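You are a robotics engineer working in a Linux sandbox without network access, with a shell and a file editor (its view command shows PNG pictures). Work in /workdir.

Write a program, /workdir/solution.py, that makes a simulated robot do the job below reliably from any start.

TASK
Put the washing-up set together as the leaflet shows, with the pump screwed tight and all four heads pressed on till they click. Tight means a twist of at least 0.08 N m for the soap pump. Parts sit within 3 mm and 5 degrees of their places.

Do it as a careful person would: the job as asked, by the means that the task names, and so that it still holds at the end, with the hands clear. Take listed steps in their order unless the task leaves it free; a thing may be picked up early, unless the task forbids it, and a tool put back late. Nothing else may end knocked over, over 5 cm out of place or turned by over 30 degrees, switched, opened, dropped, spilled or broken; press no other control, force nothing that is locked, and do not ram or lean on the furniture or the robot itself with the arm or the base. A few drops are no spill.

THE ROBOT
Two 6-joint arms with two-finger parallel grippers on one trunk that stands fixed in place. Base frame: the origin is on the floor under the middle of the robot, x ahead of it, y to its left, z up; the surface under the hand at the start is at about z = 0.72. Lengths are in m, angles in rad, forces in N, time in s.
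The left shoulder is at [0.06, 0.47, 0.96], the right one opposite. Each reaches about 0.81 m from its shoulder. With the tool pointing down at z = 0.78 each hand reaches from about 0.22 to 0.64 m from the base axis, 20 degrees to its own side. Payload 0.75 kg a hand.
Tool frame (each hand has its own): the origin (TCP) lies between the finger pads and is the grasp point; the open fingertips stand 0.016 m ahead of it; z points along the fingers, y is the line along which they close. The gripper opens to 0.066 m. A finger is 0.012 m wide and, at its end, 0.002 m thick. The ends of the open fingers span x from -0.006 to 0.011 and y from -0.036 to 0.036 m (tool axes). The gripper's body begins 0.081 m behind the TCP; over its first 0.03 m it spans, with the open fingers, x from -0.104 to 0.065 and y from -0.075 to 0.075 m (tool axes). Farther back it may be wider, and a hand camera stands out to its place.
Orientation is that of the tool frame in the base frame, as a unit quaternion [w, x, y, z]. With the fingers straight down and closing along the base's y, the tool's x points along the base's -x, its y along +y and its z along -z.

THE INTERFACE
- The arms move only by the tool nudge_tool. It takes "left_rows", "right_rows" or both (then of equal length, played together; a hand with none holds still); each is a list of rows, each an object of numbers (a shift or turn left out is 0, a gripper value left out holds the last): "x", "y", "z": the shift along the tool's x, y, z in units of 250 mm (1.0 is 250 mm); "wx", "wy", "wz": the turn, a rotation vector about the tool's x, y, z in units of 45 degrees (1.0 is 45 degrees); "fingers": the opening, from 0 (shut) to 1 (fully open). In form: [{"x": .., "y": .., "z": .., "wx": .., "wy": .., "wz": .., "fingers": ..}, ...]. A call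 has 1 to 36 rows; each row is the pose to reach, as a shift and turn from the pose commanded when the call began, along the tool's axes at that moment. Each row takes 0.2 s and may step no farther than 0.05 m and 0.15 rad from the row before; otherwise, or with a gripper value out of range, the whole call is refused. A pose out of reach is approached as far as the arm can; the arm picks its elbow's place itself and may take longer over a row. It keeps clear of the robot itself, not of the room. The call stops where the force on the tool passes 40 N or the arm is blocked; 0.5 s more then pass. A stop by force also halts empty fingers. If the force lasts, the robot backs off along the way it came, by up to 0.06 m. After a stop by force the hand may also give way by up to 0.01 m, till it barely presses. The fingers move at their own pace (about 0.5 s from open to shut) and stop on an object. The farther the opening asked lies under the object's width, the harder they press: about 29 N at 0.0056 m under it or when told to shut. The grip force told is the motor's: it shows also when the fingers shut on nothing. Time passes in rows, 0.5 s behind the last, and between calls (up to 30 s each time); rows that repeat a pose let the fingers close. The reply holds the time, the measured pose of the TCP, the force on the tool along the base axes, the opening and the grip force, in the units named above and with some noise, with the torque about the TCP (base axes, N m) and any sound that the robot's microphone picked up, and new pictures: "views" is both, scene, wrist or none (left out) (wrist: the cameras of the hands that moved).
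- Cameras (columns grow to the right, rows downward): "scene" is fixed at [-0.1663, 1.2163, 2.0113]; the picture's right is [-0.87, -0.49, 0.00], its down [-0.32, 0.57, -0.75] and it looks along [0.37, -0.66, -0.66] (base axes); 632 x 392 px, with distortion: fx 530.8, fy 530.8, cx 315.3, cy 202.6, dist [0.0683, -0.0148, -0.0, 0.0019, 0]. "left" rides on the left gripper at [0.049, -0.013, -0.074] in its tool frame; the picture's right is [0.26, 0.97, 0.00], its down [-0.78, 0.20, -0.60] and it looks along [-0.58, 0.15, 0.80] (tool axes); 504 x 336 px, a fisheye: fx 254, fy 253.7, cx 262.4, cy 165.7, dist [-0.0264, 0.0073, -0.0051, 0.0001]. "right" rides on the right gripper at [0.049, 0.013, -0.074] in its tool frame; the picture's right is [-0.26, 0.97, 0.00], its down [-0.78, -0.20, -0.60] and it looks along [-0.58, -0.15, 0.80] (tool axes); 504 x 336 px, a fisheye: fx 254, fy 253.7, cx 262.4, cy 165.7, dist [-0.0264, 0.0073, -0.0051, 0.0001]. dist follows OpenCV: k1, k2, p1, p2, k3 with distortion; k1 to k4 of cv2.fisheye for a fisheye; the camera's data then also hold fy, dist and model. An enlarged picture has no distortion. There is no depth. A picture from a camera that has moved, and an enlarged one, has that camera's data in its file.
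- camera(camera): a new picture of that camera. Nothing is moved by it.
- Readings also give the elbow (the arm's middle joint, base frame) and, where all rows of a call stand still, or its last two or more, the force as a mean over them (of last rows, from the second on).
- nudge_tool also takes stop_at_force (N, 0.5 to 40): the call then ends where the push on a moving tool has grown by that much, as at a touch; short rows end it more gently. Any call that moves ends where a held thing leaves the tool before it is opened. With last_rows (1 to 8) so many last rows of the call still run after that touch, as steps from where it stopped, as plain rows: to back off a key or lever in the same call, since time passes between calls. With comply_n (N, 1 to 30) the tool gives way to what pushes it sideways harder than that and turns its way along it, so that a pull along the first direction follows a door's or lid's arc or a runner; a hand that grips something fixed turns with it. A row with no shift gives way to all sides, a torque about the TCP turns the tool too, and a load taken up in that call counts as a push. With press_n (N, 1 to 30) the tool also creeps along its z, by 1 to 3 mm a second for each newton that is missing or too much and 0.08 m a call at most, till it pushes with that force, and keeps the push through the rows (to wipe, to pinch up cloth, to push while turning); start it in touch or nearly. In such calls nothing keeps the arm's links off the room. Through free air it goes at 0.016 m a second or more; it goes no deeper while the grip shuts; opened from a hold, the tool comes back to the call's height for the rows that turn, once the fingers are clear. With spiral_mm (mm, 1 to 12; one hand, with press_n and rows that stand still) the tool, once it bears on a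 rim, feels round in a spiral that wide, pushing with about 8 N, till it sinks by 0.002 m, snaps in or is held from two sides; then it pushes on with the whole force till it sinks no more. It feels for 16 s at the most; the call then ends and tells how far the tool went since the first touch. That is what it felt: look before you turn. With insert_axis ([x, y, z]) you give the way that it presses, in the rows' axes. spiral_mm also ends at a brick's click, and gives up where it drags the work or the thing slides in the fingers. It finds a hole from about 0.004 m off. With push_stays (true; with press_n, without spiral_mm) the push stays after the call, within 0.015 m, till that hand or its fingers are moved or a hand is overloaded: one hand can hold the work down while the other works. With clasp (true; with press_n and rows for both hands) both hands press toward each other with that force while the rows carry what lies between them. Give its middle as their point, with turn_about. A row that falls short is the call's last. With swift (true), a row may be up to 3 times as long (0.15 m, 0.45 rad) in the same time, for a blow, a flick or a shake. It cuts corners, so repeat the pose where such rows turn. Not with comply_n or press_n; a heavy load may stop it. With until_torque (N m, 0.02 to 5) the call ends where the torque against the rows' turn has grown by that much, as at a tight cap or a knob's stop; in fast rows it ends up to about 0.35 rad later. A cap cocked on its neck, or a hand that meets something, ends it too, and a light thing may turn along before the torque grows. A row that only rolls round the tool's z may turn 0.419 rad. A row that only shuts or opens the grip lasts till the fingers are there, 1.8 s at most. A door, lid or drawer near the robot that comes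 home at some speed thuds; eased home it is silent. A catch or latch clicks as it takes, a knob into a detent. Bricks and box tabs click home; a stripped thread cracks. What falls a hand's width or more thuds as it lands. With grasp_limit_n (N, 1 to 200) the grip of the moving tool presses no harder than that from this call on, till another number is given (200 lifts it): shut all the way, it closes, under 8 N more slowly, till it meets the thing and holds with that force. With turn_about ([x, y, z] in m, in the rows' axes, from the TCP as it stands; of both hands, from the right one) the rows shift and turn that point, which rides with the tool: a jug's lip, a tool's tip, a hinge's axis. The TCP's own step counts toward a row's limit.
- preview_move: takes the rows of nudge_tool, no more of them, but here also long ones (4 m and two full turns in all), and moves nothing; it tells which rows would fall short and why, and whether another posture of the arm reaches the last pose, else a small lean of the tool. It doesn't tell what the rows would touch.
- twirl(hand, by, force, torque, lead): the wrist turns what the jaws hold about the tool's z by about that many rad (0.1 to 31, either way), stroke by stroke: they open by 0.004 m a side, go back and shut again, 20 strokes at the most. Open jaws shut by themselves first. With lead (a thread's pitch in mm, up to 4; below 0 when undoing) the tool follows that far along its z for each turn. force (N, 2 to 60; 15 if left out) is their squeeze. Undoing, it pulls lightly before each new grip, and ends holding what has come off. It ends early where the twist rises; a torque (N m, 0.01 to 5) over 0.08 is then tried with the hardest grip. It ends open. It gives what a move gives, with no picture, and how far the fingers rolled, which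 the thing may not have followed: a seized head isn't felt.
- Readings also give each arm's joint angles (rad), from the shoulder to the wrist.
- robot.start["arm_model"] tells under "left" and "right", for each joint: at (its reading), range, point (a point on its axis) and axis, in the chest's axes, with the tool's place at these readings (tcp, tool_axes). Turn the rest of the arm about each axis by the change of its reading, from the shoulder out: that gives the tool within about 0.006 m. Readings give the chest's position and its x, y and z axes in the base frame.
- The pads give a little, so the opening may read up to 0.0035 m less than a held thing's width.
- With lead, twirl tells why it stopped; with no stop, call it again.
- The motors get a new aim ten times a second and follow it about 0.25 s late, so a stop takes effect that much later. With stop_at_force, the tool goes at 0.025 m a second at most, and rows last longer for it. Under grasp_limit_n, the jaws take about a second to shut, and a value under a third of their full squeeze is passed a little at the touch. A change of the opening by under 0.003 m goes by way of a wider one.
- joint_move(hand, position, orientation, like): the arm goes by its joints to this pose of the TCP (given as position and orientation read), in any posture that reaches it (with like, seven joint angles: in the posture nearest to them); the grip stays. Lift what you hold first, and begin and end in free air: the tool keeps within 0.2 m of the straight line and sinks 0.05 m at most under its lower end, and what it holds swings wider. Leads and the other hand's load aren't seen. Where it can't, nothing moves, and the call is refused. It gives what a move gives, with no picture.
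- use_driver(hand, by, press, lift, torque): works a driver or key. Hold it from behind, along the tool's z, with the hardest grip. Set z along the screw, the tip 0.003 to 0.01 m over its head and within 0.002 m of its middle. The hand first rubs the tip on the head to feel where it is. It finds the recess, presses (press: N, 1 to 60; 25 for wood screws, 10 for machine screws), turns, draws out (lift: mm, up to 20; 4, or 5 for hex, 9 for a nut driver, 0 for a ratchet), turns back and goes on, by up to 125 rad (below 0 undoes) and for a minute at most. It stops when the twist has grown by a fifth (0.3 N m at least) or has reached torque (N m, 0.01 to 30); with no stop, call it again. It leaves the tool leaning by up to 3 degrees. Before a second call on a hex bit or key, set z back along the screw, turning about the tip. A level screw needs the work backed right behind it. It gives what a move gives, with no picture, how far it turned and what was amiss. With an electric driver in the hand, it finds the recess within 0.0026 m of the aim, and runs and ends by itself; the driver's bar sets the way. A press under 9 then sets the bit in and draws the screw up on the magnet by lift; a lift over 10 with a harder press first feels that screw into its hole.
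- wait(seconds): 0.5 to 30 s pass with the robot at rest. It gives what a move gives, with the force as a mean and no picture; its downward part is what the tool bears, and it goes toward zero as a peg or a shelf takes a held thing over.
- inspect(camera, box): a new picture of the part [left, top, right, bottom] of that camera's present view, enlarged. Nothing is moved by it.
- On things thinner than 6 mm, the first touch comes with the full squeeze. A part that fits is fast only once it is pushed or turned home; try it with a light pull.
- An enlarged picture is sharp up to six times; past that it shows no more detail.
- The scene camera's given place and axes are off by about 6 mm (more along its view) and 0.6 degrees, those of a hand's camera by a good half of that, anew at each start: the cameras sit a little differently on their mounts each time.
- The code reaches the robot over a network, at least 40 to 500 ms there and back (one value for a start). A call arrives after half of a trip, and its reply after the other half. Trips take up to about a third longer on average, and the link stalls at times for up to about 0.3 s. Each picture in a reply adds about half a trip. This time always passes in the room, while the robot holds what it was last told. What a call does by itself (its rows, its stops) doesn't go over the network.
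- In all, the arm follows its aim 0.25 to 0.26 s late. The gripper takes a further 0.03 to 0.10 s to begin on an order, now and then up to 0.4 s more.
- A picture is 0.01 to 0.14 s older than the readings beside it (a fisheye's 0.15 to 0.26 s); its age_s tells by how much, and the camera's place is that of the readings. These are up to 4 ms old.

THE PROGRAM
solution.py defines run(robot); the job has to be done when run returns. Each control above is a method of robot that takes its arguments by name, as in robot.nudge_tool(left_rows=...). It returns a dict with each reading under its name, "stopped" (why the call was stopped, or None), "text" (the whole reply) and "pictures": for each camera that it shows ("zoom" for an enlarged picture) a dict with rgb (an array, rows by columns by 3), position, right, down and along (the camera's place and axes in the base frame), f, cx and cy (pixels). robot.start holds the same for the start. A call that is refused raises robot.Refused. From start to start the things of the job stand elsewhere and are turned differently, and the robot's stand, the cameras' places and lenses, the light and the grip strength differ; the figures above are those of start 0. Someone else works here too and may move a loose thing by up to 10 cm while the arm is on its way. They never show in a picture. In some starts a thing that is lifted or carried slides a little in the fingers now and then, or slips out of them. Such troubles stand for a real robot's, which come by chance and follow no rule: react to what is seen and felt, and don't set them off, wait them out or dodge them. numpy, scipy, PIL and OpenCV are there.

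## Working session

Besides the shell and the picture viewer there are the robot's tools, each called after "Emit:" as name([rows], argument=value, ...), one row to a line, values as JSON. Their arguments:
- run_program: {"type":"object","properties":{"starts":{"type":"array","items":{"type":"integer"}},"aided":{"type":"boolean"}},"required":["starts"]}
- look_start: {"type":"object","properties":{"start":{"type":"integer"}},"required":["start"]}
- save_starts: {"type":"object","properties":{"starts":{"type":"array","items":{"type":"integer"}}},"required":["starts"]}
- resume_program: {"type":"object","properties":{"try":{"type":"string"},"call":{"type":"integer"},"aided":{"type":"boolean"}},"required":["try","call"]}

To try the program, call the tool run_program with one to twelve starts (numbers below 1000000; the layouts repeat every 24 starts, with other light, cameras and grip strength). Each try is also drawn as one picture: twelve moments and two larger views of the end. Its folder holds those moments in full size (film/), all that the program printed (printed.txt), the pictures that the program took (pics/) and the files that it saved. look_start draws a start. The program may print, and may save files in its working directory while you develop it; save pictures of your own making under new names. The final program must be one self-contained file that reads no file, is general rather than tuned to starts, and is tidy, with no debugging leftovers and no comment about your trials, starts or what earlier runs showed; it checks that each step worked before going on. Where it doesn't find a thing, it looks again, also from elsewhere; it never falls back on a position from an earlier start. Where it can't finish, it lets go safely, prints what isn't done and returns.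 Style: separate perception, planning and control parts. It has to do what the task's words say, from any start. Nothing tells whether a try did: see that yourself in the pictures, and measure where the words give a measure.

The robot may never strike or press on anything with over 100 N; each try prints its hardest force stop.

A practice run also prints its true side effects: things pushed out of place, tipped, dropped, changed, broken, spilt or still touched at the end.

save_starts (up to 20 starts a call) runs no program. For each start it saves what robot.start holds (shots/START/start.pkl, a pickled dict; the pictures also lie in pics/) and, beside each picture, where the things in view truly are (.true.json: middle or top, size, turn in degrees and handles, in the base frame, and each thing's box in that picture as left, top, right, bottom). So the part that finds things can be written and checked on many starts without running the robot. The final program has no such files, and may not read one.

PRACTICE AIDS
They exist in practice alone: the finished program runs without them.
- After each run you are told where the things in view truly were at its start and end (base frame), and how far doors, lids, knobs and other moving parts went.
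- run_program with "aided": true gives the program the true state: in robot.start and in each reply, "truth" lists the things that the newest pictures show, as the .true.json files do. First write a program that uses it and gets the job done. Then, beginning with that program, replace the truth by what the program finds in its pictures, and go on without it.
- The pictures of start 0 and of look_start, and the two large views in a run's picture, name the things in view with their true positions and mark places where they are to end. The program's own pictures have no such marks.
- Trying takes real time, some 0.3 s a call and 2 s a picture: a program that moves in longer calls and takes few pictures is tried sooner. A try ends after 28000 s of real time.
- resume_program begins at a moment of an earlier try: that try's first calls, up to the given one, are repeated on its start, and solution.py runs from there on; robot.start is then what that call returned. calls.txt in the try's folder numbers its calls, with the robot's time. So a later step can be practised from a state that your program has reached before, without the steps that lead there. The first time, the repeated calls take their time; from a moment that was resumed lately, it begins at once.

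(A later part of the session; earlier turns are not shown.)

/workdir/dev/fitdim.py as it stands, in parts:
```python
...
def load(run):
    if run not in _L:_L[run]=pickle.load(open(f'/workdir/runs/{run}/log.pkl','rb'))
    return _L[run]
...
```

```bash
cd /workdir && cat dev/lib0.py && cat dev/fitdim.py
```

```text
import numpy as np, pickle, time, cv2
from scipy.spatial.transform import Rotation as Rot
np.set_printoptions(precision=4,suppress=True,linewidth=200)
def qmat(q): return Rot.from_quat([q[1],q[2],q[3],q[0]]).as_matrix()
def quat(M):
    q=Rot.from_matrix(M).as_quat(); return [float(q[3]),float(q[0]),float(q[1]),float(q[2])]
def rv(v): return Rot.from_rotvec(v).as_matrix()
def lg(M): return Rot.from_matrix(M).as_rotvec()
def Rx(a): return rv([a,0,0])
def Ry(a): return rv([0,a,0])
def Rz(a): return rv([0,0,a])
def T(R=np.eye(3),p=(0,0,0)):
    M=np.eye(4);M[:3,:3]=R;M[:3,3]=p;return M
inv=np.linalg.inv
SG={'left':-1,'right':1}
def SH(h): return np.array([0.06,-0.47*SG[h],0.96])
L1=np.hypot(.3,.06);A1=np.arctan2(.06,.3);L2=.3;L3=.1997
def fk(h,q):
    s=SG[h];R=Rz(s*q[0]);p=SH(h)+R@Ry(q[1]+A1)@[0,0,L1]
    R=R@Ry(q[1]+q[2]);p=p+R[:,2]*L2
    R=R@Rz(s*q[3])@Ry(q[4])@Rz(s*q[5])
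    return T(R,p+R[:,2]*L3)
def J(r,h): return np.array(r[h+'_joint angles'])[[0,1,3,4,5,6]]
def P(r,h): return T(qmat(r[h+'_orientation']),r[h+'_position'])
def tool(h,p,tilt=0,roll=0):
    d=np.array(p)-SH(h);az=np.arctan2(d[1],d[0])
    return T(Rz(az)@Ry(np.pi-np.radians(tilt))@Rz(np.radians(roll)),p)
class Bot:
    def __init__(s,robot):
        s.r=robot;s.last=robot.start;s.cmd={h:P(robot.start,h) for h in SG};s.log=[]
    def rows(s,h,G,n,f=None):
        D=inv(s.cmd[h])@G;w=lg(D[:3,:3]);t=D[:3,3]
        o=[]
        for i in range(1,n+1):
            a=i/n
            d=dict(zip(['x','y','z','wx','wy','wz'],[float(v) for v in np.r_[t*a/.25,w*a/(np.pi/4)]]))
            if f is not None:d['fingers']=f
            o.append(d)
        return o
    def go(s,left=None,right=None,f=None,step=.04,hold=1,**kw):
        G={h:g for h,g in(('left',left),('right',right)) if g is not None}
        n=1
        for h,g in G.items():
            D=inv(s.cmd[h])@g
            n=max(n,int(np.ceil(np.linalg.norm(D[:3,3])/step)),int(np.ceil(np.linalg.norm(lg(D[:3,:3]))/.13)))
        a={}
        for h,g in G.items():
            rr=s.rows(h,g,n,f);a[h+'_rows']=rr+[rr[-1]]*hold
        s.last=s.r.nudge_tool(**a,**kw)
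        for h,g in G.items(): s.cmd[h]=g
        if s.last['stopped']: print('STOP',s.last['stopped'])
        return s.last
    def cam(s,c):
        r=s.r.camera(camera=c);s.log.append((c,None,r,{k:v for k,v in s.last.items() if k!='pictures'}));return r
    def zoom(s,c,box):
        r=s.r.inspect(camera=c,box=[int(b) for b in box]);s.log.append((c,box,r,{k:v for k,v in s.last.items() if k!='pictures'}));return r
    def save(s): pickle.dump(s.log,open('log.pkl','wb'))
def proj(c,X):
    X=np.atleast_2d(X)
    Y=(X-c['position'])@np.array([c['right'],c['down'],c['along']]).T
    m=c.get('model')
    if m=='fisheye':
        r=np.hypot(Y[:,0],Y[:,1]);t=np.arctan2(r,Y[:,2]);k=c['dist']
        td=t*(1+k[0]*t**2+k[1]*t**4+k[2]*t**6+k[3]*t**8);u=Y[:,:2]*(td/np.maximum(r,1e-9))[:,None]
    else:
        u=Y[:,:2]/Y[:,2:]
        if m=='radial':
            k=c['dist'];r2=(u**2).sum(1)[:,None];u=u*(1+k[0]*r2+k[1]*r2**2)
    return u*[c['f'],c.get('fy',c['f'])]+[c['cx'],c['cy']]
LO=np.array([-3.05,-1.81,0.3,-3.05,-1.83,-3.05]);HI=np.array([3.05,1.22,3.1,3.05,2.19,3.05])
def ik(h,G):
    s=SG[h];W=G[:3,3]-L3*G[:3,2]-SH(h);az=np.arctan2(W[1],W[0]);r=np.hypot(W[0],W[1]);d=np.linalg.norm(W)
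    c=(d*d-L1*L1-L2*L2)/(2*L1*L2)
    if abs(c)>1:return None
    e=np.arccos(c);a=np.arctan2(r,W[2])-np.arctan2(L2*np.sin(e),L1+L2*np.cos(e))
    M=(Rz(az)@Ry(a+e)).T@G[:3,:3]
    q=np.array([s*az,a-A1,e+A1,s*np.arctan2(M[1,2],M[0,2]),np.arccos(M[2,2]),s*np.arctan2(M[2,1],-M[2,0])])
    return q if (q>LO).all() and (q<HI).all() else None
def camT(c): return T(np.array([c['right'],c['down'],c['along']]).T,c['position'])
def lookpose(b,h,X,dist,pitch,yaw=0):
    "camera looks at X from dist; pitch = angle of the sight line from straight down; yaw relative to the arm's plane"
    M=inv(P(b.r.start,h))@camT(b.r.start['pictures'][h])
    d=np.array(X)-SH(h);az=np.arctan2(d[1],d[0])+np.radians(yaw)
    R=Rz(az)@Ry(np.pi-np.radians(pitch-22))
    v=R@[-np.sin(np.radians(22)),0,np.cos(np.radians(22))]
    return T(R,np.array(X)-v*dist-R@M[:3,3])
def truth(r): return {t['name']+('2' if t['name']=='green divider' and any(u['name']==t['name'] and u['centre'][0]<t['centre'][0] for u in r['truth']) else ''):t for t in r['truth']}
def wbox(c,X,half):
    u=proj(c,X)[0];d=np.linalg.norm(np.array(X)-c['position']);w=max(half/d*c['f'],41)
    return [max(0,u[0]-w),max(0,u[1]-w),min(503,u[0]+w),min(335,u[1]+w)]
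import sys,pickle
exec(open('/workdir/src/a_geometry.py').read());exec(open('/workdir/src/b_shape.py').read())
sys.path.insert(0,'/workdir/tmp');from mont import mont
np.set_printoptions(precision=3,suppress=True,linewidth=200)
class V:
    def __init__(s,p):
        s.rgb=p['rgb'];s.f=p['f'];s.c=np.array([p['cx'],p['cy']])
        s.pose=pose(Rotation.from_matrix(np.array([p['right'],p['down'],p['along']]).T).as_matrix(),p['position'])
        im=cv2.GaussianBlur(s.rgb.astype(np.float32),(0,0),0.9)
        L=cv2.GaussianBlur(im.mean(2),(0,0),6)+0.25*im.mean()
        F=im@np.array([[1/3,1/3,1/3],[1.2,-1.2,0],[.5,.5,-1]],np.float32).T
        gx=cv2.Sobel(F,-1,1,0,scale=1/8)/L[...,None];gy=cv2.Sobel(F,-1,0,1,scale=1/8)/L[...,None]
        s.E=np.dstack([(gx*gx-gy*gy).sum(2),2*(gx*gy).sum(2),(gx*gx+gy*gy).sum(2)]).astype(np.float32)
    def pr(s,Y): return Y[:,:2]/Y[:,2:]*s.f+s.c
def vis(v,sh,M,occ=()):
    eye=inverse(M)[:3,3];i=sh.edges_facing(eye);i=i[~sh.hides(eye,sh.edge_points[i])]
    Y=apply(M,sh.edge_points[i]);u=v.pr(Y);h,w=v.rgb.shape[:2]
    ok=(u[:,0]>3)&(u[:,1]>3)&(u[:,0]<w-4)&(u[:,1]<h-4)&(Y[:,2]>0.01)
    for s2,M2 in occ:
        I=inverse(M2);ok&=~s2.hides(I[:3,3],apply(I,Y))
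    return i[ok]
def geo(v,sh,M,i):
    Y=apply(M,sh.edge_points[i]);u=v.pr(Y);t=v.pr(Y+sh.edge_steps[i]@M[:3,:3].T)-u
    l=norm(t,axis=1);n=unit(t)[:,::-1]*[1,-1];return Y,u,n,l
def samp(A,U): return cv2.remap(A,U[...,0].astype(np.float32),U[...,1].astype(np.float32),cv2.INTER_LINEAR)
def coarse(v,sh,M,R=130):
    F=cv2.GaussianBlur(v.E[...,:2]/(v.E[...,2:]+0.03**2),(0,0),2.);F=cv2.copyMakeBorder(F,R,R,R,R,0)
    best=(-1,M);c=apply(M,sh.middle)
    for sc in(.96,.98,1,1.02,1.04):
      for a in(-4,-2,0,2,4):
        M1=shift(*(c*(sc-1)))@pose(rot(unit(c)*a*DEG))@M
        i=vis(v,sh,M1)
        if len(i)<10: continue
        Y,u,n,l=geo(v,sh,M1,i);Tm=np.zeros(v.E.shape[:2]+(2,),np.float32);k=u.round().astype(int)
        np.add.at(Tm,(k[:,1],k[:,0]),np.c_[n[:,0]**2-n[:,1]**2,2*n[:,0]*n[:,1]]*l[:,None]/l.sum())
        _,m,_,p=cv2.minMaxLoc(cv2.matchTemplate(F,Tm,cv2.TM_CCORR))
        if m>best[0]:
            d=np.r_[(v.pr(c[None])[0]+np.array(p)-R-v.c)/v.f,1];best=(m,pose(rot_between(c,d))@M1)
    return best[1]
def match(v,u,n,R):
    s=np.arange(-R-1,R+2.);E=samp(v.E,u[:,None]+n[:,None]*s[:,None])
    r=np.sqrt(np.maximum(E[...,0]*(n[:,:1]**2-n[:,1:]**2)+E[...,1]*2*n[:,:1]*n[:,1:],0))
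    a,b,c=r[:,:-2],r[:,1:-1],r[:,2:];pk=(b>a)&(b>=c);d=s[1:-1]+np.where(pk,.5*(a-c)/np.minimum(a-2*b+c,-1e-9),0)
    w=pk*b*b/(b*b+.03**2)*np.exp(-.5*(d/(R*.5))**2);k=w.argmax(1);j=np.arange(len(u));return d[j,k],w[j,k]
def jac(v,Y,n,o):
    g=np.c_[n,-(n*Y[:,:2]).sum(1)/Y[:,2]]*v.f/Y[:,2:];return np.c_[g,np.cross(Y-o,g)]
def refine(v,sh,M,Rs=(12,12,8,8,5,5,3,3),M0=None,occ=()):
    M0=M if M0 is None else M0;Pr=np.diag(1/np.r_[[.02]*3,[3*DEG]*3]**2)
    for R in Rs:
        i=vis(v,sh,M,occ);Y,u,n,l=geo(v,sh,M,i);d,w=match(v,u,n,R);J=jac(v,Y,n,M[:3,3]);w=w*l/10/(R/4)**2
        M=moved(M,np.linalg.solve(J.T@(J*w[:,None])+Pr,J.T@(w*d)-Pr@twist_between(M0,M)))
    return M
def draw(v,items,sc=1,crop=False):
    im=v.rgb[...,::-1].astype(float);im=np.clip((im/np.percentile(im,99))**.75*245,0,255).astype('uint8');im=cv2.resize(im,None,fx=sc,fy=sc,interpolation=cv2.INTER_CUBIC)
    U=[]
    for sh,M in items:
        i=vis(v,sh,M)
        if not len(i): continue
        Y,u,n,l=geo(v,sh,M,i);d,w=match(v,u,n,3);U.append(u)
        for p,ww in zip(u,w): cv2.circle(im,tuple((((p+.5)*sc-.5)*16).round().astype(int)),12,(0,0,255) if ww<.3 else (255,0,0),-1,cv2.LINE_AA,4)
    if crop:
        U=np.vstack(U)*sc;a=np.maximum(U.min(0)-20,0).astype(int);b=(U.max(0)+20).astype(int);im=im[a[1]:b[1],a[0]:b[0]]
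        im=cv2.resize(im,None,fx=480/max(im.shape),fy=480/max(im.shape),interpolation=cv2.INTER_AREA)
    return im
def fitdims(build,p,free,obs,its=6,Rs=None):
    p=dict(p)
    for it in range(its):
        R=(Rs or (8,6,5,4,3,3,3,3))[it];sh=build(**p);dX=[]
        for k in free:
            s2=build(**{**p,k:p[k]+1e-4})
            if s2.edge_points.shape==sh.edge_points.shape: dX.append((s2.edge_points-sh.edge_points)/1e-4)
            else:
                dd,j=cKDTree(s2.edge_points).query(sh.edge_points);dX.append((s2.edge_points[j]-sh.edge_points)/1e-4*(dd<1e-6)[:,None])
        H=np.eye(len(free))*1.;g=np.zeros(len(free));rs=[]
        for o in obs:
            v=o[0];M=o[1]=refine(v,sh,o[1],(R,R),o[2]);i=vis(v,sh,M);Y,u,n,l=geo(v,sh,M,i);d,w=match(v,u,n,R);J=jac(v,Y,n,M[:3,3]);rs.append((np.sqrt((w*d*d).sum()/w.sum()),w.mean()));w=w*l/10
            K=np.stack([(J[:,:3]*(x[i]@M[:3,:3].T)).sum(1) for x in dX],1)
            A=np.linalg.inv(J.T@(J*w[:,None])+np.diag(1/np.r_[[.02]*3,[3*DEG]*3]**2));B=K.T@(J*w[:,None])
            H+=K.T@(K*w[:,None])-B@A@B.T;g+=K.T@(w*d)-B@A@(J.T@(w*d))
        dp=np.linalg.solve(H,g)
        for k,x in zip(free,dp):p[k]+=x
    print({k:(round(float(p[k]),2),round(float(s),2)) for k,s in zip(free,np.sqrt(np.diag(np.linalg.inv(H))))},np.array(rs).mean(0))
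    return p
_L={}
def load(run):
    if run not in _L:_L[run]=pickle.load(open(f'/workdir/runs/{run}/log.pkl','rb'))
    return _L[run]
def view(run,i): return V(list(load(run)[i][2]['pictures'].values())[0])
def tr(run,name,k=0):
    for e in load(run):
        t=[t for t in e[2]['truth'] if t['name']==name]
        if len(t)>k: return t[k]
```

View /workdir/start0/pics/000_scene.png

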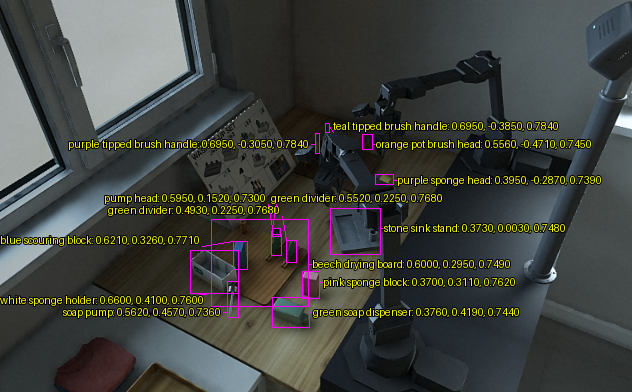

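```bash
cd /workdir && cat dev/m2.py && cat dev/m9.py && cat dev/m6.py && cat tmp/mont.py tmp/nm.py && ls start0 start0/pics shots/0 shots/0/pics runs/006_start14 && cat shots/0/pics/*scene.true.json | head -80
```

```text
__name__='x';exec(open('/workdir/dev/m1.py').read())
def stand(r=14.5,h=17,ry=-27,rx=68.8,rw=30.8,fl=8,sx=64,sy=44,ro=13,ri=9.5,H=55,hx=100,hy=70):
    return Shape(['stone',ring(0,hx,hy,r),ring(h,hx,hy,r),ring(h,rx,rw,.01,(0,ry)),ring(fl,rx,rw,.01,(0,ry))],*[turned('stone',(ro,h),(ro,H),(ri,H),(ri,h),centre=(x,sy)) for x in(-sx,0,sx)])
def divider(w=26.5,t=1.5,h=59,tw=12,tb=12.5,H=78):
    return Shape(['green',frame(0,-w,w,-t,t),frame(h,-w,w,-t,t),frame(h,-tb,tb,-t,t),frame(H,-tw,tw,-t,t)])
def bottle(w=24,r=7,h=88,e=4,n=11,ni=8,H=101):
    k=.293*e
    return Shape(['mint',ring(0,w-e,w-e,r-e),ring(k,w-k,w-k,r-k),ring(e,w,w,r),ring(h-e,w,w,r),ring(h-k,w-k,w-k,r-k),ring(h,w-e,w-e,r-e),ring(h,n),ring(H,n),ring(H,ni),ring(h-20,ni)])
def pump(rt=3,a=78,b=97,rc=15.5,ri=13,rs=4,H=115,e=1.5):
    return Shape(turned('white',(rt,0),(rt,a+12),'chrome',(ri,a+12),(ri,a),(rc,a),(rc,b-e),(rc-e,b),(rs,b),(rs,H)))
def phead(r0=10.5,r=11,h=11,H=20,e=1,sw=3.7,z0=13,z1=19,L=32):
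    return Shape(turned('black',(r0,0),(r0,h),(r,h),(r,H-e),(r-e,H)),block('black',-sw,sw,-L,-10,z0,z1))
def handle(r=9,c=80,s=100,p=4.5,H=111,e=1,ro=13.5,ri=10,hs=25):
    return Shape(turned('wood',(r,0),(r,c),'tip',(r,s),(p,s),(p,H-e),(p-e,H)),turned('x',(ro,0),(ro,hs),(ri,hs),(ri,0)))
def pot(b=4.8,c=6.3,r=11,h=19,R=19,h1=24,h2=29,Rb=23,H=51):
    return Shape(turned('orange',(b,12),(b,1.5),(c,0),(r,0),(r,h),(R,h1),(R,h2),'br',(Rb,H)))
def sponge(b=4.8,c=6.3,r=11,h=19,R=19,r1=14,h1=24,H=66,e=9):
    return Shape(turned('purple',(b,12),(b,1.5),(c,0),(r,0),(r,h),'y',(r1,h),(R,h1),(R,H-e),(R-.134*e,H-.5*e),(R-.5*e,H-.134*e),(R-e,H)))
def teal(r=11,h=19,R=17,h1=23,h2=67,H=70,t=2.5):
    return Shape(turned('teal',(r,0),(r,h),'br',(R,h1),(R,h2),(t,h2),'teal',(t,H)))
def blk(a=14.5,b=23,H=85,e=3):
    k=.293*e
    return Shape(['pink']+[ring(z,a-d,b-d,e-d+.01,steps=2) for z,d in((0,e),(k,k),(e,0),(H-e,0),(H-k,k),(H,e))])
def axial(run,i,name,sh):
    best=None;t=tr(run,name)
    for a in range(0,360,15):
        v=view(run,i) if best is None else v
        W=pose(rot_z(a*DEG)@rot_y(t['tilt']*DEG),t['centre'])@shift(*-sh.middle);M0=inverse(v.pose)@W
        M=refine(v,sh,coarse1(v,sh,M0));j=vis(v,sh,M);Y,u,n,l=geo(v,sh,M,j);d,w=match(v,u,n,3);s=(w*l).sum()/l.sum()
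        if best is None or s>best[0]:best=(s,M)
    return [v,best[1],best[1]]
exec(inspect.getsource(lambda:0) if 0 else open('/workdir/dev/fitdim.py').read().split('def coarse')[1].split('def match')[0].join(['def coarse1','']).replace('(.96,.98,1,1.02,1.04)','(1,)').replace('(-4,-2,0,2,4)','(-5,0,5)'))
ims=[]
def do(f,free,obs,show=2,Rs=(14,12,10,8,6,4,3,3)):
    print(f.__name__,end=' ');p=fitdims(f,dfl(f),free.split(),obs,8,Rs);ims.extend(draw(o[0],[(f(**p),o[1])],2,True) for o in obs[:show])
def ob(f,name,l,**k): return [init(r,i,name,f(),**k) for r,i in l]
do(stand,'r h ry rx rw fl sx sy ro ri H',ob(stand,'stone sink stand',((A,18),(A,19),(A,20),(B,17),(B,18),(B,19))),Rs=(6,6,5,4,4,3,3,3))
do(divider,'t h tw tb',ob(divider,'green divider',((A,5),(A,4),(B,4),(B,5))))
do(bottle,'r h e n ni H',ob(bottle,'green soap dispenser',((A,6),(A,7),(A,8),(B,6),(B,7),(B,8))))
do(phead,'r0 h e sw z0 z1 L H',ob(phead,'pump head',((A,14),(A,12),(A,13))))
do(handle,'c s p e ro ri hs r',ob(handle,'orange tipped brush handle',((A,22),(A,21),(A,23),(B,20),(B,21),(B,22))),1)
do(pot,'b c r h R h1 h2',ob(pot,'orange pot brush head',((B,27),(B,28),(B,26)),extra=rot_x(np.pi)),1)
do(teal,'r R t h2',ob(teal,'teal bottle brush head',((B,25),(B,24),(B,23),(A,24),(A,25),(A,26))),1)
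do(blk,'a b e',ob(blk,'pink sponge block',((A,15),(A,16),(A,17))),1)
do(sponge,'r h R r1 h1 e',[axial(B,i,'purple sponge head',sponge()) for i in(30,29,31)],2)
do(pump,'rt a b rc ri rs e',[axial(r,i,'soap pump',pump()) for r,i in((B,10),(A,9),(B,9),(A,10))],2)
mont(ims,'/workdir/tmp/a.png',4,.85)
__name__='x';exec(open('/workdir/dev/m1.py').read())
D=pickle.load(open('/workdir/tmp/kin.pkl','rb'))
def qm(q): return Rotation.from_quat([q[1],q[2],q[3],q[0]]).as_matrix()
for s,o in D.items():
  for h in('left','right'):
    O=[a for a in o if a['h']==h];A_=np.vstack([np.c_[qm(a['r'][h+'_orientation']),np.eye(3)] for a in O]);b=np.concatenate([a['cam'][:3,3]-a['r'][h+'_position'] for a in O])
    x=np.linalg.lstsq(A_,b)[0];Rm=Rotation.from_matrix([qm(a['r'][h+'_orientation']).T@a['cam'][:3,:3] for a in O]).mean()
    print(s,h,x*1e3,(A_@x-b).std()*1e3,Rm.as_rotvec().round(4).tolist())
def finger(sg,w,x0=-2.3,x1=7.3,a0=.315,a1=.315,t=1.2,si=.087,so=.4,zt=16,y0=0,zb=-24):
    def fr(z):
        d=zt-z;return frame(z,x0-a0*d,x1+a1*d,*sorted((sg*(w/2+y0+si*d),sg*(w/2+y0+t+so*d))))
    return ['black',fr(zb),fr(zt)]
mounts=pickle.load(open('/workdir/tmp/mounts.pkl','rb'))
C='007_start3';ims=[]
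def hand(w,**k): return Shape(finger(1,w,**k),finger(-1,w,**k),spacing=1*MM)
vis0=vis
def vis(v,sh,M,occ=()):
    i=vis0(v,sh,M);return i[sh.edge_points[i,2]>-.02]
obs=[]
for i in(0,1,2,4,5,6,8,9,10):
    e=load(C)[i];v=view(C,i);r=e[3];w=r['right_gripper_width']*1e3;sh=hand(w)
    M=inverse(v.pose)@pose(qm(r['right_orientation']),r['right_position'])
    M=refine(v,sh,coarse(v,sh,M,130 if i<8 else 30),(16,12,12,8,8,5));obs.append([v,M,w])
from scipy.optimize import least_squares
p={k:v for k,v in dfl(finger).items() if k not in('sg','w')};free='x1 a0 a1 t si so y0'.split()
for R in(10,8,8,6,5,4,3,3,3):
    H=np.eye(len(free))*1.;g=np.zeros(len(free))
    for o in obs:
        v,M,w_=o;sh=hand(w_,**p);dX=[(hand(w_,**{**p,k:p[k]+1e-6}).edge_points-sh.edge_points)/1e-6 for k in free]
        M=o[1]=refine(v,sh,M,(R,R));i=vis(v,sh,M);Y,u,n,l=geo(v,sh,M,i);d,w=match(v,u,n,R);J=jac(v,Y,n,M[:3,3]);w=w*l/10
        K=np.stack([(J[:,:3]*(x[i]@M[:3,:3].T)).sum(1) for x in dX],1)
        A=np.linalg.inv(J.T@(J*w[:,None])+np.diag(1/np.r_[[.02]*3,[3*DEG]*3]**2));B=K.T@(J*w[:,None])
        H+=K.T@(K*w[:,None])-B@A@B.T;g+=K.T@(w*d)-B@A@(J.T@(w*d))
    c=np.zeros(len(free));c[1]=1;c[2]=-1;H+=np.outer(c,c)*1e8
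    for k,x in zip(free,np.linalg.solve(H,g)):p[k]+=x
print({k:round(float(v),3) for k,v in p.items()})
for o in obs: ims.append(draw(o[0],[(hand(o[2],**p),o[1])],2,True))
for o in obs[6:]: print(inverse(o[1])[:3,3]*1e3,rot_vector(inverse(o[1])[:3,:3]))
sh=hand(66,**p)
for (s,h),Mt in mounts.items():
    run=f'008_start{s}';L=load(run);rs=[]
    for i in [i for i,e in enumerate(L) if e[0]==h][26:34]:
        v=view(run,i);M=inverse(Mt)
        for R in(24,24,16,12,8,5,3,3):
            j=vis(v,sh,M);Y,u,n,l=geo(v,sh,M,j);d,w=match(v,u,n,R);J=jac(v,Y,n,M[:3,3])[:,:3];M=shift(*np.linalg.solve(J.T@(J*w[:,None]),J.T@(w*d)))@M
        rs.append(np.r_[(Mt@M)[:3,3]*1e3,w.mean()])
    print(s,h,np.median(rs,0),np.std(rs,0))
    if s==1: ims.append(draw(v,[(sh,M)],2,True))
    if h=='right':_L.clear()
mont(ims,'/workdir/tmp/a.png',4,.85)
exec(open('/workdir/dev/m4.py').read().split('for s,o in D')[0])
def fk2(h,q,x):
    s=SG[h];e=x[:18].reshape(6,3);R=rv(e[0])@Rz(s*q[0])@rv(e[1])@Ry(q[1]);p=SH(h)+x[18:21]+R@(np.array([.06,0,.3])+x[21:24])
    R=R@rv(e[2])@Ry(q[2]);p=p+R@(np.array([0,0,.2])+x[24:27]);R=R@rv(e[3])@Rz(s*q[3]);p=p+R@[0,0,.1]
    R=R@rv(e[4])@Ry(q[4]);p=p+R@[0,0,.0697];R=R@rv(e[5])@Rz(s*q[5]);return T(R,p+R@[0,0,.13])
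sg=np.full((6,3),.005);sg[range(6),[2,1,1,2,1,2]]=.05
mounts={}
for s,o in D.items():
  for h in SG:
    O=[a for a in o if a['h']==h];Mt=np.mean([inv(P(a['r'],h))@a['cam'] for a in O],0);Mt[:3,:3]=rv(lg(Mt[:3,:3]))
    st=pickle.load(open('/workdir/shots/1/start.pkl','rb'));M0=inv(P(st,h))@camT(st['pictures'][h])
    O=O[:27]
    for nm,Q in(('cam',np.array([nik(h,a['cam']@inv(M0),J(a['r'],h)) for a in O])),('tcp',np.array([nik(h,P(a['r'],h),J(a['r'],h)) for a in O])),('jnt',np.array([J(a['r'],h) for a in O]))):
        def res(x,raw=False):
            r=np.array([err(fk2(h,q,x)@M0@tw(x[27:33])@a['M'],W@tw(x[33:39])) for a,q in zip(O,Q)])
            if raw: return r
            return np.r_[(r/[.0002,.0002,.0002,.001,.001,.0005]).ravel(),x[:18]/sg.ravel(),x[18:21]/.0015,x[21:27]/.0005,x[27:33]/[.003,.003,.005,.005,.005,.005],x[33:]/[.0005,.0005,.002,1e-4,1e-4,.005]]
        x=least_squares(res,np.zeros(39),method='lm').x;r=res(x,1)
        print(s,h[0],nm,'rms',r[:,:3].std(0)*1e3,np.degrees(r[:,3:].std(0)),(x[35]*1e3).round(1),x[27:30]*1e3)
        if nm=='cam':print('   ',np.degrees(x[:18]),x[18:27]*1e3);mounts[s,h]=M0@tw(x[27:33])
pickle.dump(mounts,open('/workdir/tmp/mounts.pkl','wb'))
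import sys,cv2,numpy as np
def mont(files,out,cols=2,scale=1.0,label=True):
    ims=[]
    for f in files:
        im=cv2.imread(f) if isinstance(f,str) else f
        im=cv2.resize(im,None,fx=scale,fy=scale,interpolation=cv2.INTER_CUBIC if scale>1 else cv2.INTER_AREA)
        if label and isinstance(f,str): cv2.putText(im,f[-34:],(3,12),0,0.4,(0,255,255),1)
        ims.append(im)
    h=max(i.shape[0] for i in ims);w=max(i.shape[1] for i in ims)
    rows=(len(ims)+cols-1)//cols
    M=np.zeros((rows*h,cols*w,3),np.uint8)
    for k,i in enumerate(ims):
        M[k//cols*h:k//cols*h+i.shape[0],k%cols*w:k%cols*w+i.shape[1]]=i
    cv2.imwrite(out,M)
if __name__=='__main__':
    mont(sys.argv[4:],sys.argv[1],int(sys.argv[2]),float(sys.argv[3]))
import cv2,sys,numpy as np,pickle
sys.path.insert(0,'/workdir/tmp');from mont import mont
run=sys.argv[1];cols=int(sys.argv[2]);sc=float(sys.argv[3]);idx=[int(a) for a in sys.argv[4:]]
L=pickle.load(open(f'/workdir/runs/{run}/log.pkl','rb'));ims=[]
for i in idx or range(len(L)):
    im=list(L[i][2]['pictures'].values())[0]['rgb'][...,::-1].astype(float)
    im=np.ascontiguousarray(np.clip((im/np.percentile(im,99))**.75*245,0,255).astype('uint8'))
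    cv2.putText(im,str(i),(3,20),0,0.7,(0,255,255),2);ims.append(im)
mont(ims,'/workdir/tmp/a.png',cols,sc)
runs/006_start14:
calls.txt
film
film.png
log.pkl
pics
printed.txt
solution.py

shots/0:
pics
start.pkl

shots/0/pics:
000_left.json
000_left.png
000_left.true.json
000_right.json
000_right.png
000_right.true.json
000_scene.json
000_scene.png
000_scene.true.json

start0:
pics

start0/pics:
000_left.json
000_left.png
000_right.json
000_right.png
000_scene.json
000_scene.png
{"time_s": 0.0, "things": [{"name": "stone sink stand", "centre": [0.373, 0.003, 0.748], "size": [0.2, 0.14, 0.055], "yaw": 129.0, "tilt": 0, "foot_top_z": [0.72, 0.775], "box": [330, 208, 380, 254]}, {"name": "white sponge holder", "centre": [0.66, 0.41, 0.76], "size": [0.136, 0.06, 0.062], "yaw": 174.0, "tilt": 0, "foot_top_z": [0.729, 0.791], "box": [190, 250, 238, 293]}, {"name": "green divider", "centre": [0.493, 0.225, 0.768], "size": [0.053, 0.003, 0.078], "yaw": -90.0, "tilt": 4, "foot_top_z": [0.729, 0.807], "box": [286, 240, 296, 262]}, {"name": "green divider", "centre": [0.552, 0.225, 0.768], "size": [0.053, 0.003, 0.078], "yaw": -90.0, "tilt": 4, "foot_top_z": [0.729, 0.807], "box": [271, 234, 281, 255]}, {"name": "green soap dispenser", "centre": [0.376, 0.419, 0.744], "size": [0.048, 0.048, 0.101], "yaw": 6.0, "tilt": 90, "foot_top_z": [0.72, 0.768], "box": [272, 297, 309, 327]}, {"name": "pink sponge block", "centre": [0.37, 0.311, 0.762], "size": [0.029, 0.046, 0.085], "yaw": 104.0, "tilt": 0, "foot_top_z": [0.72, 0.805], "box": [302, 271, 319, 298]}, {"name": "blue scouring block", "centre": [0.621, 0.326, 0.771], "size": [0.029, 0.046, 0.085], "yaw": 25.0, "tilt": 0, "foot_top_z": [0.729, 0.814], "box": [233, 241, 247, 269]}, {"name": "teal tipped brush handle", "centre": [0.695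, -0.385, 0.784], "size": [0.018, 0.018, 0.111], "yaw": -90.0, "tilt": 0, "foot_top_z": [0.729, 0.84], "box": [325, 123, 329, 132]}, {"name": "orange tipped brush handle", "centre": [0.695, -0.225, 0.784], "size": [0.018, 0.018, 0.111], "yaw": -90.0, "tilt": 0, "foot_top_z": [0.729, 0.84]}, {"name": "purple tipped brush handle", "centre": [0.695, -0.305, 0.784], "size": [0.018, 0.018, 0.111], "yaw": -90.0, "tilt": 0, "foot_top_z": [0.729, 0.84], "box": [315, 133, 319, 153]}, {"name": "soap pump", "centre": [0.562, 0.457, 0.736], "size": [0.031, 0.031, 0.115], "yaw": 17.0, "tilt": 76, "foot_top_z": [0.701, 0.771], "box": [227, 281, 238, 317]}, {"name": "pump head", "centre": [0.595, 0.152, 0.73], "size": [0.022, 0.043, 0.02], "yaw": -121.0, "tilt": 0, "foot_top_z": [0.72, 0.74], "box": [272, 228, 280, 236]}, {"name": "teal bottle brush head", "centre": [0.538, -0.256, 0.764], "size": [0.036, 0.036, 0.07], "yaw": 35.0, "tilt": 0, "foot_top_z": [0.729, 0.799]}, {"name": "orange pot brush head", "centre": [0.556, -0.471, 0.745], "size": [0.046, 0.046, 0.051], "yaw": 179.0, "tilt": 0, "foot_top_z": [0.72, 0.771], "box": [362, 134, 372, 149]}, {"name": "purple sponge head", "centre": [0.395, -0.287, 0.739], "size": [0.038, 0.038, 0.066], "yaw": 77.0, "tilt": 91, "foot_top_z": [0.715, 0.763], "box": [375, 174, 393, 184]}, {"name": "beech drying board", "centre": [0.6, 0.295, 0.749], "size": [0.26, 0.28, 0.059], "yaw": -90.0, "tilt": 0, "foot_top_z": [0.72, 0.779], "box": [211, 219, 308, 306]}]}
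```

```bash
cd /workdir && python tmp/nm.py 006_start17 7 0.45 && cp tmp/a.png tmp/b.png && python tmp/nm.py 007_start3 4 0.7 0 1 2 3 4 5 6 7 8 9 10
```

```text
(no output)
```

View /workdir/tmp/b.png

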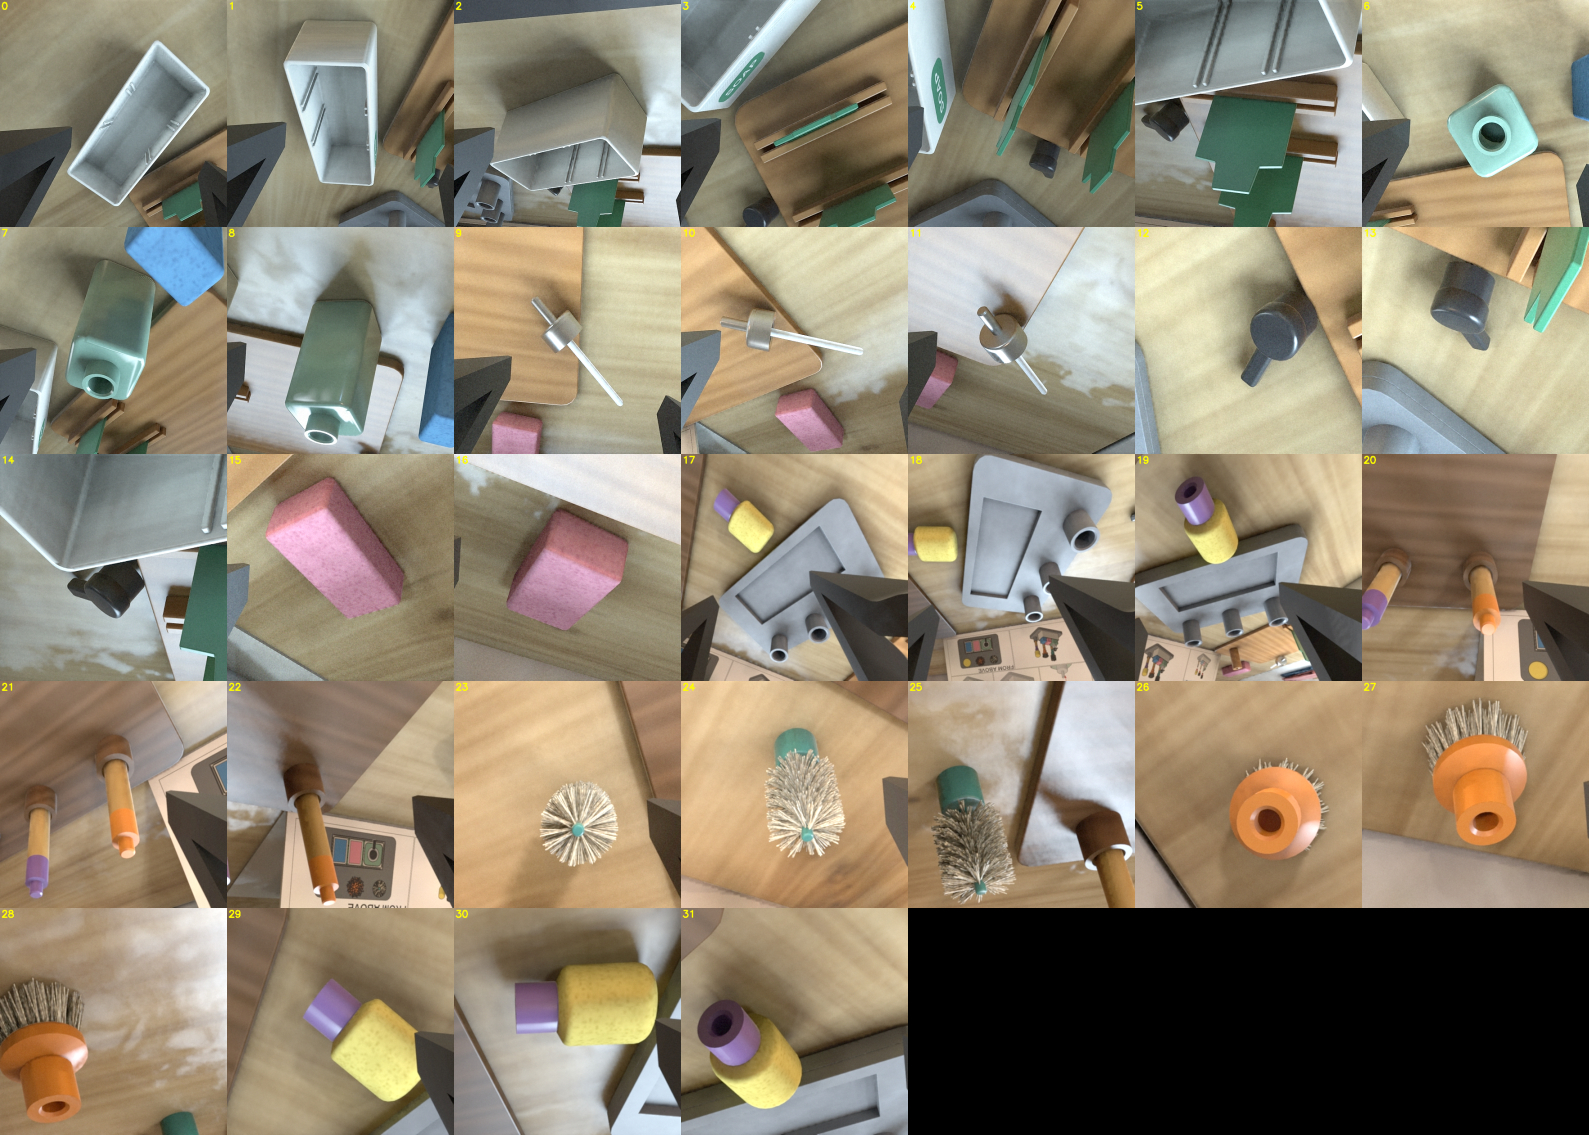

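View /workdir/tmp/a.png

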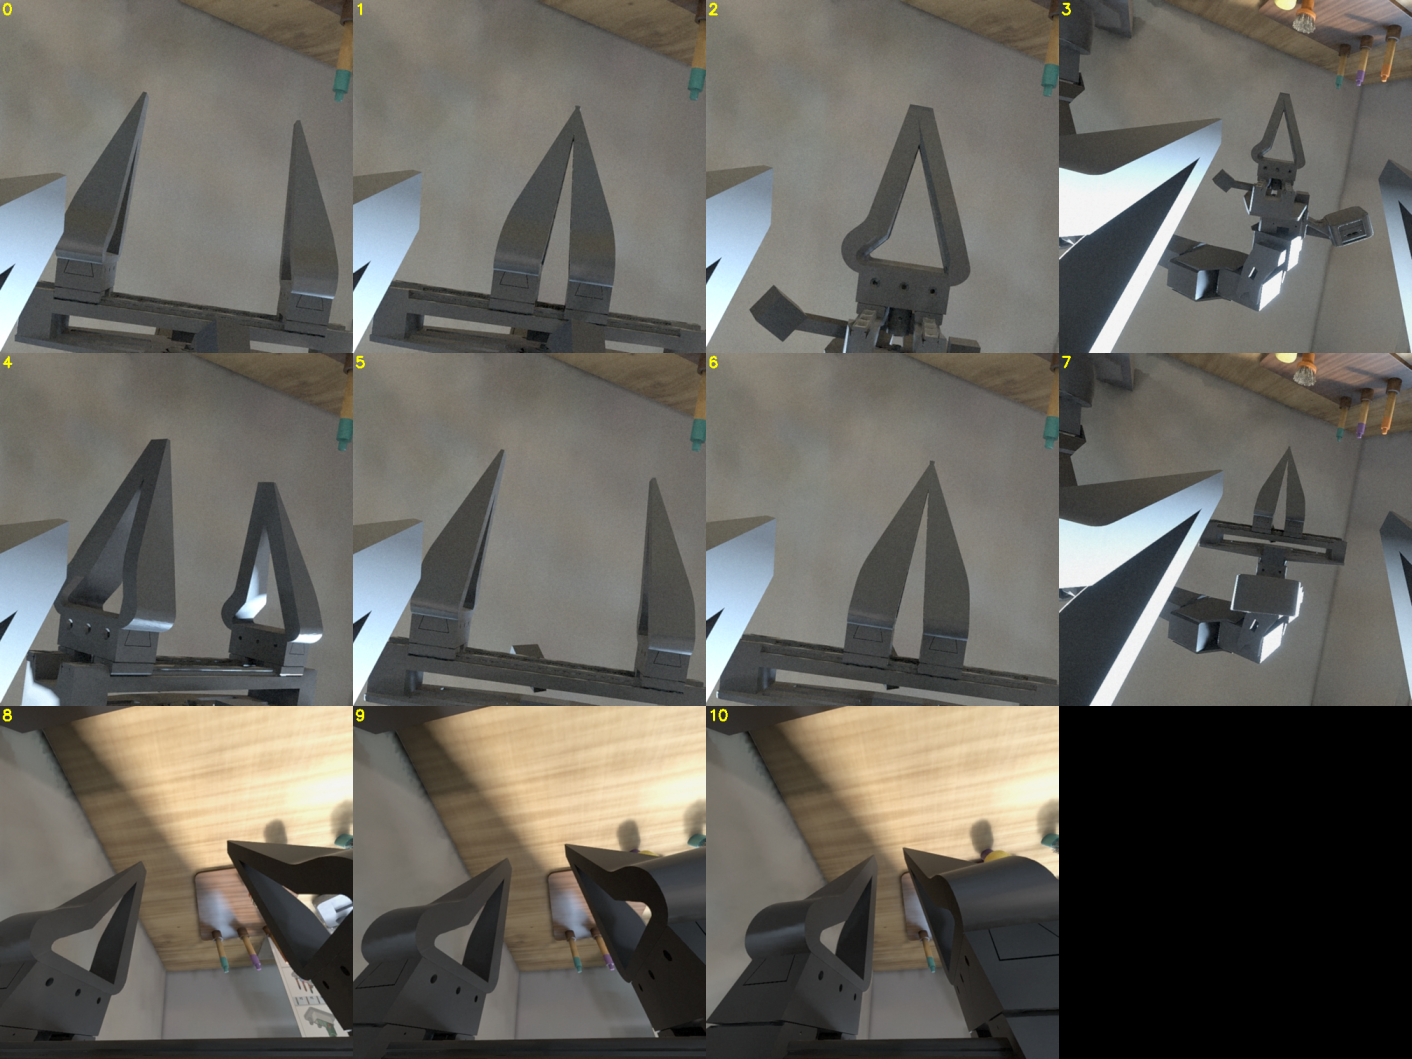

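```bash
cd /workdir && cat dev/e6.py dev/m8.py tmp/plot.py; ls runs/008_start1/pics | wc -l; ls runs/008_start1/pics | head -5; head -c 700 runs/009_start5/calls.txt; python - <<'E'
import pickle
L=pickle.load(open('runs/009_start5/log.pkl','rb'))
print(len(L)); e=L[5]; print([type(x) for x in e]); 
for x in e:
    if isinstance(x,dict): print(x.keys()); print(x['text'])
E
```

```text
def run(robot):
    b=Bot(robot);out=[]
    G={'left':tool('left',[0.38,0.15,0.92],0,0),'right':tool('right',[0.5,-0.1,0.92],45,0)}
    b.go(**G,hold=3);q0={h:ik(h,G[h]) for h in SG}
    def rec(tag): out.append((tag,dict(b.cmd),{k:v for k,v in b.last.items() if k not in('truth','pictures')}))
    rec('s')
    for i in range(3): b.last=robot.wait(seconds=3);rec('w')
    for d in np.r_[np.arange(0,1.6,.08),np.arange(1.6,-1.6,-.08),np.arange(-1.6,1,.08)]:
        b.go(**{h:fk(h,q0[h]+np.radians(d)) for h in SG},hold=1);rec('j')
    for ax in range(3):
        b.go(**G)
        for d in np.r_[np.arange(0,10,1),np.arange(10,-10,-1)]:
            b.go(**{h:T(p=np.eye(3)[ax]*d*.001)@G[h] for h in SG},hold=1);rec('c')
    pickle.dump(out,open('log.pkl','wb'))
exec(open('/workdir/dev/m4.py').read().split('for s,o in D')[0])
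import sys;sys.path.insert(0,'/workdir/tmp');from mont import mont;from plot import plot
L=pickle.load(open('/workdir/runs/009_start5/log.pkl','rb'));ims=[]
for h in SG:
    Qc=np.degrees([nik(h,c[h],J(r,h)) for t,c,r in L]);Qr=np.degrees([nik(h,P(r,h),J(r,h)) for t,c,r in L]);Qj=np.degrees([J(r,h) for t,c,r in L])
    ims+=[plot([Qc[:,j],Qr[:,j],Qj[:,j]],f'{h} {j}') for j in range(6)]
    ims+=[plot([[c[h][j,3]*1e3 for t,c,r in L],[r[h+'_position'][j]*1e3 for t,c,r in L]],f'{h} p{j}') for j in range(3)]
    ims+=[plot([[r[h+'_wrist_force'][j] for t,c,r in L]],f'{h} F{j}') for j in range(3)]
mont(ims,'/workdir/tmp/a.png',3)
import cv2,numpy as np
COL=[(200,0,0),(0,0,220),(0,150,0),(0,140,220),(180,0,180),(120,120,0)]
def plot(series,title='',w=600,h=220,x=None):
    im=np.full((h,w,3),255,np.uint8);S=[np.asarray(s,float) for s in series];lo=min(np.nanmin(s) for s in S);hi=max(np.nanmax(s) for s in S)+1e-9
    Y=lambda v:(h-15-(v-lo)/(hi-lo)*(h-30))
    if lo<0<hi: cv2.line(im,(0,int(Y(0))),(w,int(Y(0))),(200,200,200))
    for s,c in zip(S,COL):
        xx=np.arange(len(s)) if x is None else np.asarray(x);X=45+(xx-xx.min())/(xx.max()-xx.min()+1e-12)*(w-55)
        p=np.c_[X,Y(s)].round().astype(np.int32);cv2.polylines(im,[p],False,c,1,cv2.LINE_AA)
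        for a in p: cv2.circle(im,tuple(a),1,c,-1)
    cv2.putText(im,f'{hi:.3g}',(0,15),0,.4,0);cv2.putText(im,f'{lo:.3g}',(0,h-10),0,.4,0);cv2.putText(im,title,(w//2,12),0,.45,0);cv2.rectangle(im,(0,0),(w-1,h-1),0)
    return im
210
000_left.json
000_left.png
000_right.json
000_right.png
000_scene.json
1 3.0 s nudge_tool
2 6.7 s wait
3 10.3 s wait
4 13.9 s wait
5 15.0 s nudge_tool
6 16.0 s nudge_tool
7 17.1 s nudge_tool
8 18.1 s nudge_tool
9 19.1 s nudge_tool
10 20.2 s nudge_tool
11 21.2 s nudge_tool
12 22.4 s nudge_tool
13 23.4 s nudge_tool
14 24.6 s nudge_tool
15 25.7 s nudge_tool
16 26.7 s nudge_tool
17 27.8 s nudge_tool
18 28.8 s nudge_tool
19 29.9 s nudge_tool
20 31.1 s nudge_tool
21 32.2 s nudge_tool
22 33.2 s nudge_tool
23 34.2 s nudge_tool
24 35.3 s nudge_tool
25 36.3 s nudge_tool
26 37.4 s nudge_tool
27 38.4 s nudge_tool
28 39.5 s nudge_tool
29 40.5 s nudge_tool
30 41.6 s nudge_tool
31 42.6 s nudge_tool
32 43.6 s nudge_tool
33 44.9 s nudge_tool
34 45.9 s nudge_tool
35 47.0 s nudge187
[<class 'str'>, <class 'dict'>, <class 'dict'>]
dict_keys(['left', 'right'])Traceback (most recent call last):
  File "<stdin>", line 5, in <module>
KeyError: 'text'
```

```bash
cd /workdir && python dev/m8.py; python - <<'E'
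import pickle
L=pickle.load(open('runs/009_start5/log.pkl','rb'))
print(L[5][2].keys()); print(L[5][2]['text'])
E
ls runs/008_start1/pics | sed -n 7,12p; cat runs/008_start1/pics/$(ls runs/008_start1/pics | sed -n 7p)
```

```text
dict_keys(['stopped', 'text', 'time_s', 'left_position', 'left_orientation', 'left_wrist_force', 'left_moment', 'left_gripper_width', 'left_grasp_force', 'left_joint angles', 'left_elbow', 'right_position', 'right_orientation', 'right_wrist_force', 'right_moment', 'right_gripper_width', 'right_grasp_force', 'right_joint angles', 'right_elbow', "left joints allow a turn about the tool's z of", "right joints allow a turn about the tool's z of", 'chest position', 'chest axes'])
time_s: 16.0
left_position: [0.3797, 0.1494, 0.9217]
left_orientation: [0.001, 0.382, 0.924, -0.002]
left_wrist_force: [-0.9, 0.7, 1.7]
left_moment: [0.15, 0.16, 0.05]
left_gripper_width: 0.0659
left_grasp_force: 0.1
left_joint angles: [0.785, 0.384, 0.0, 1.508, 0.003, 1.248, -0.002]
left_elbow: [0.1781, 0.3519, 1.2159]
right_position: [0.4991, -0.0994, 0.922]
right_orientation: [0.358, -0.317, 0.868, 0.132]
right_wrist_force: [2.8, 2.8, 4.2]
right_moment: [-0.18, 0.21, 0.04]
right_gripper_width: 0.0659
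right_grasp_force: 0.1
right_joint angles: [0.702, 0.407, 0.0, 1.682, -0.003, 0.271, 0.005]
right_elbow: [0.1918, -0.3581, 1.2121]
left joints allow a turn about the tool's z of: [2.967, -2.967]
right joints allow a turn about the tool's z of: [2.967, -2.967]
chest position: [0.0001, 0.0001, 0.9599]
chest axes: [[1.0, 0.0, 0.0], [0.0, 1.0, 0.0], [0.0, 0.0, 1.0]]
004_zoom.json
004_zoom.png
006_zoom.json
006_zoom.png
009_zoom.json
009_zoom.png
{"position": [0.1743, 0.0836, 1.0185], "right": [-0.1066, 0.9235, -0.3684], "down": [0.7062, 0.3312, 0.6256], "along": [0.6999, -0.1935, -0.6876], "f": 573.2, "cx": 331.8, "cy": 424.3, "age_s": 0.213}
```

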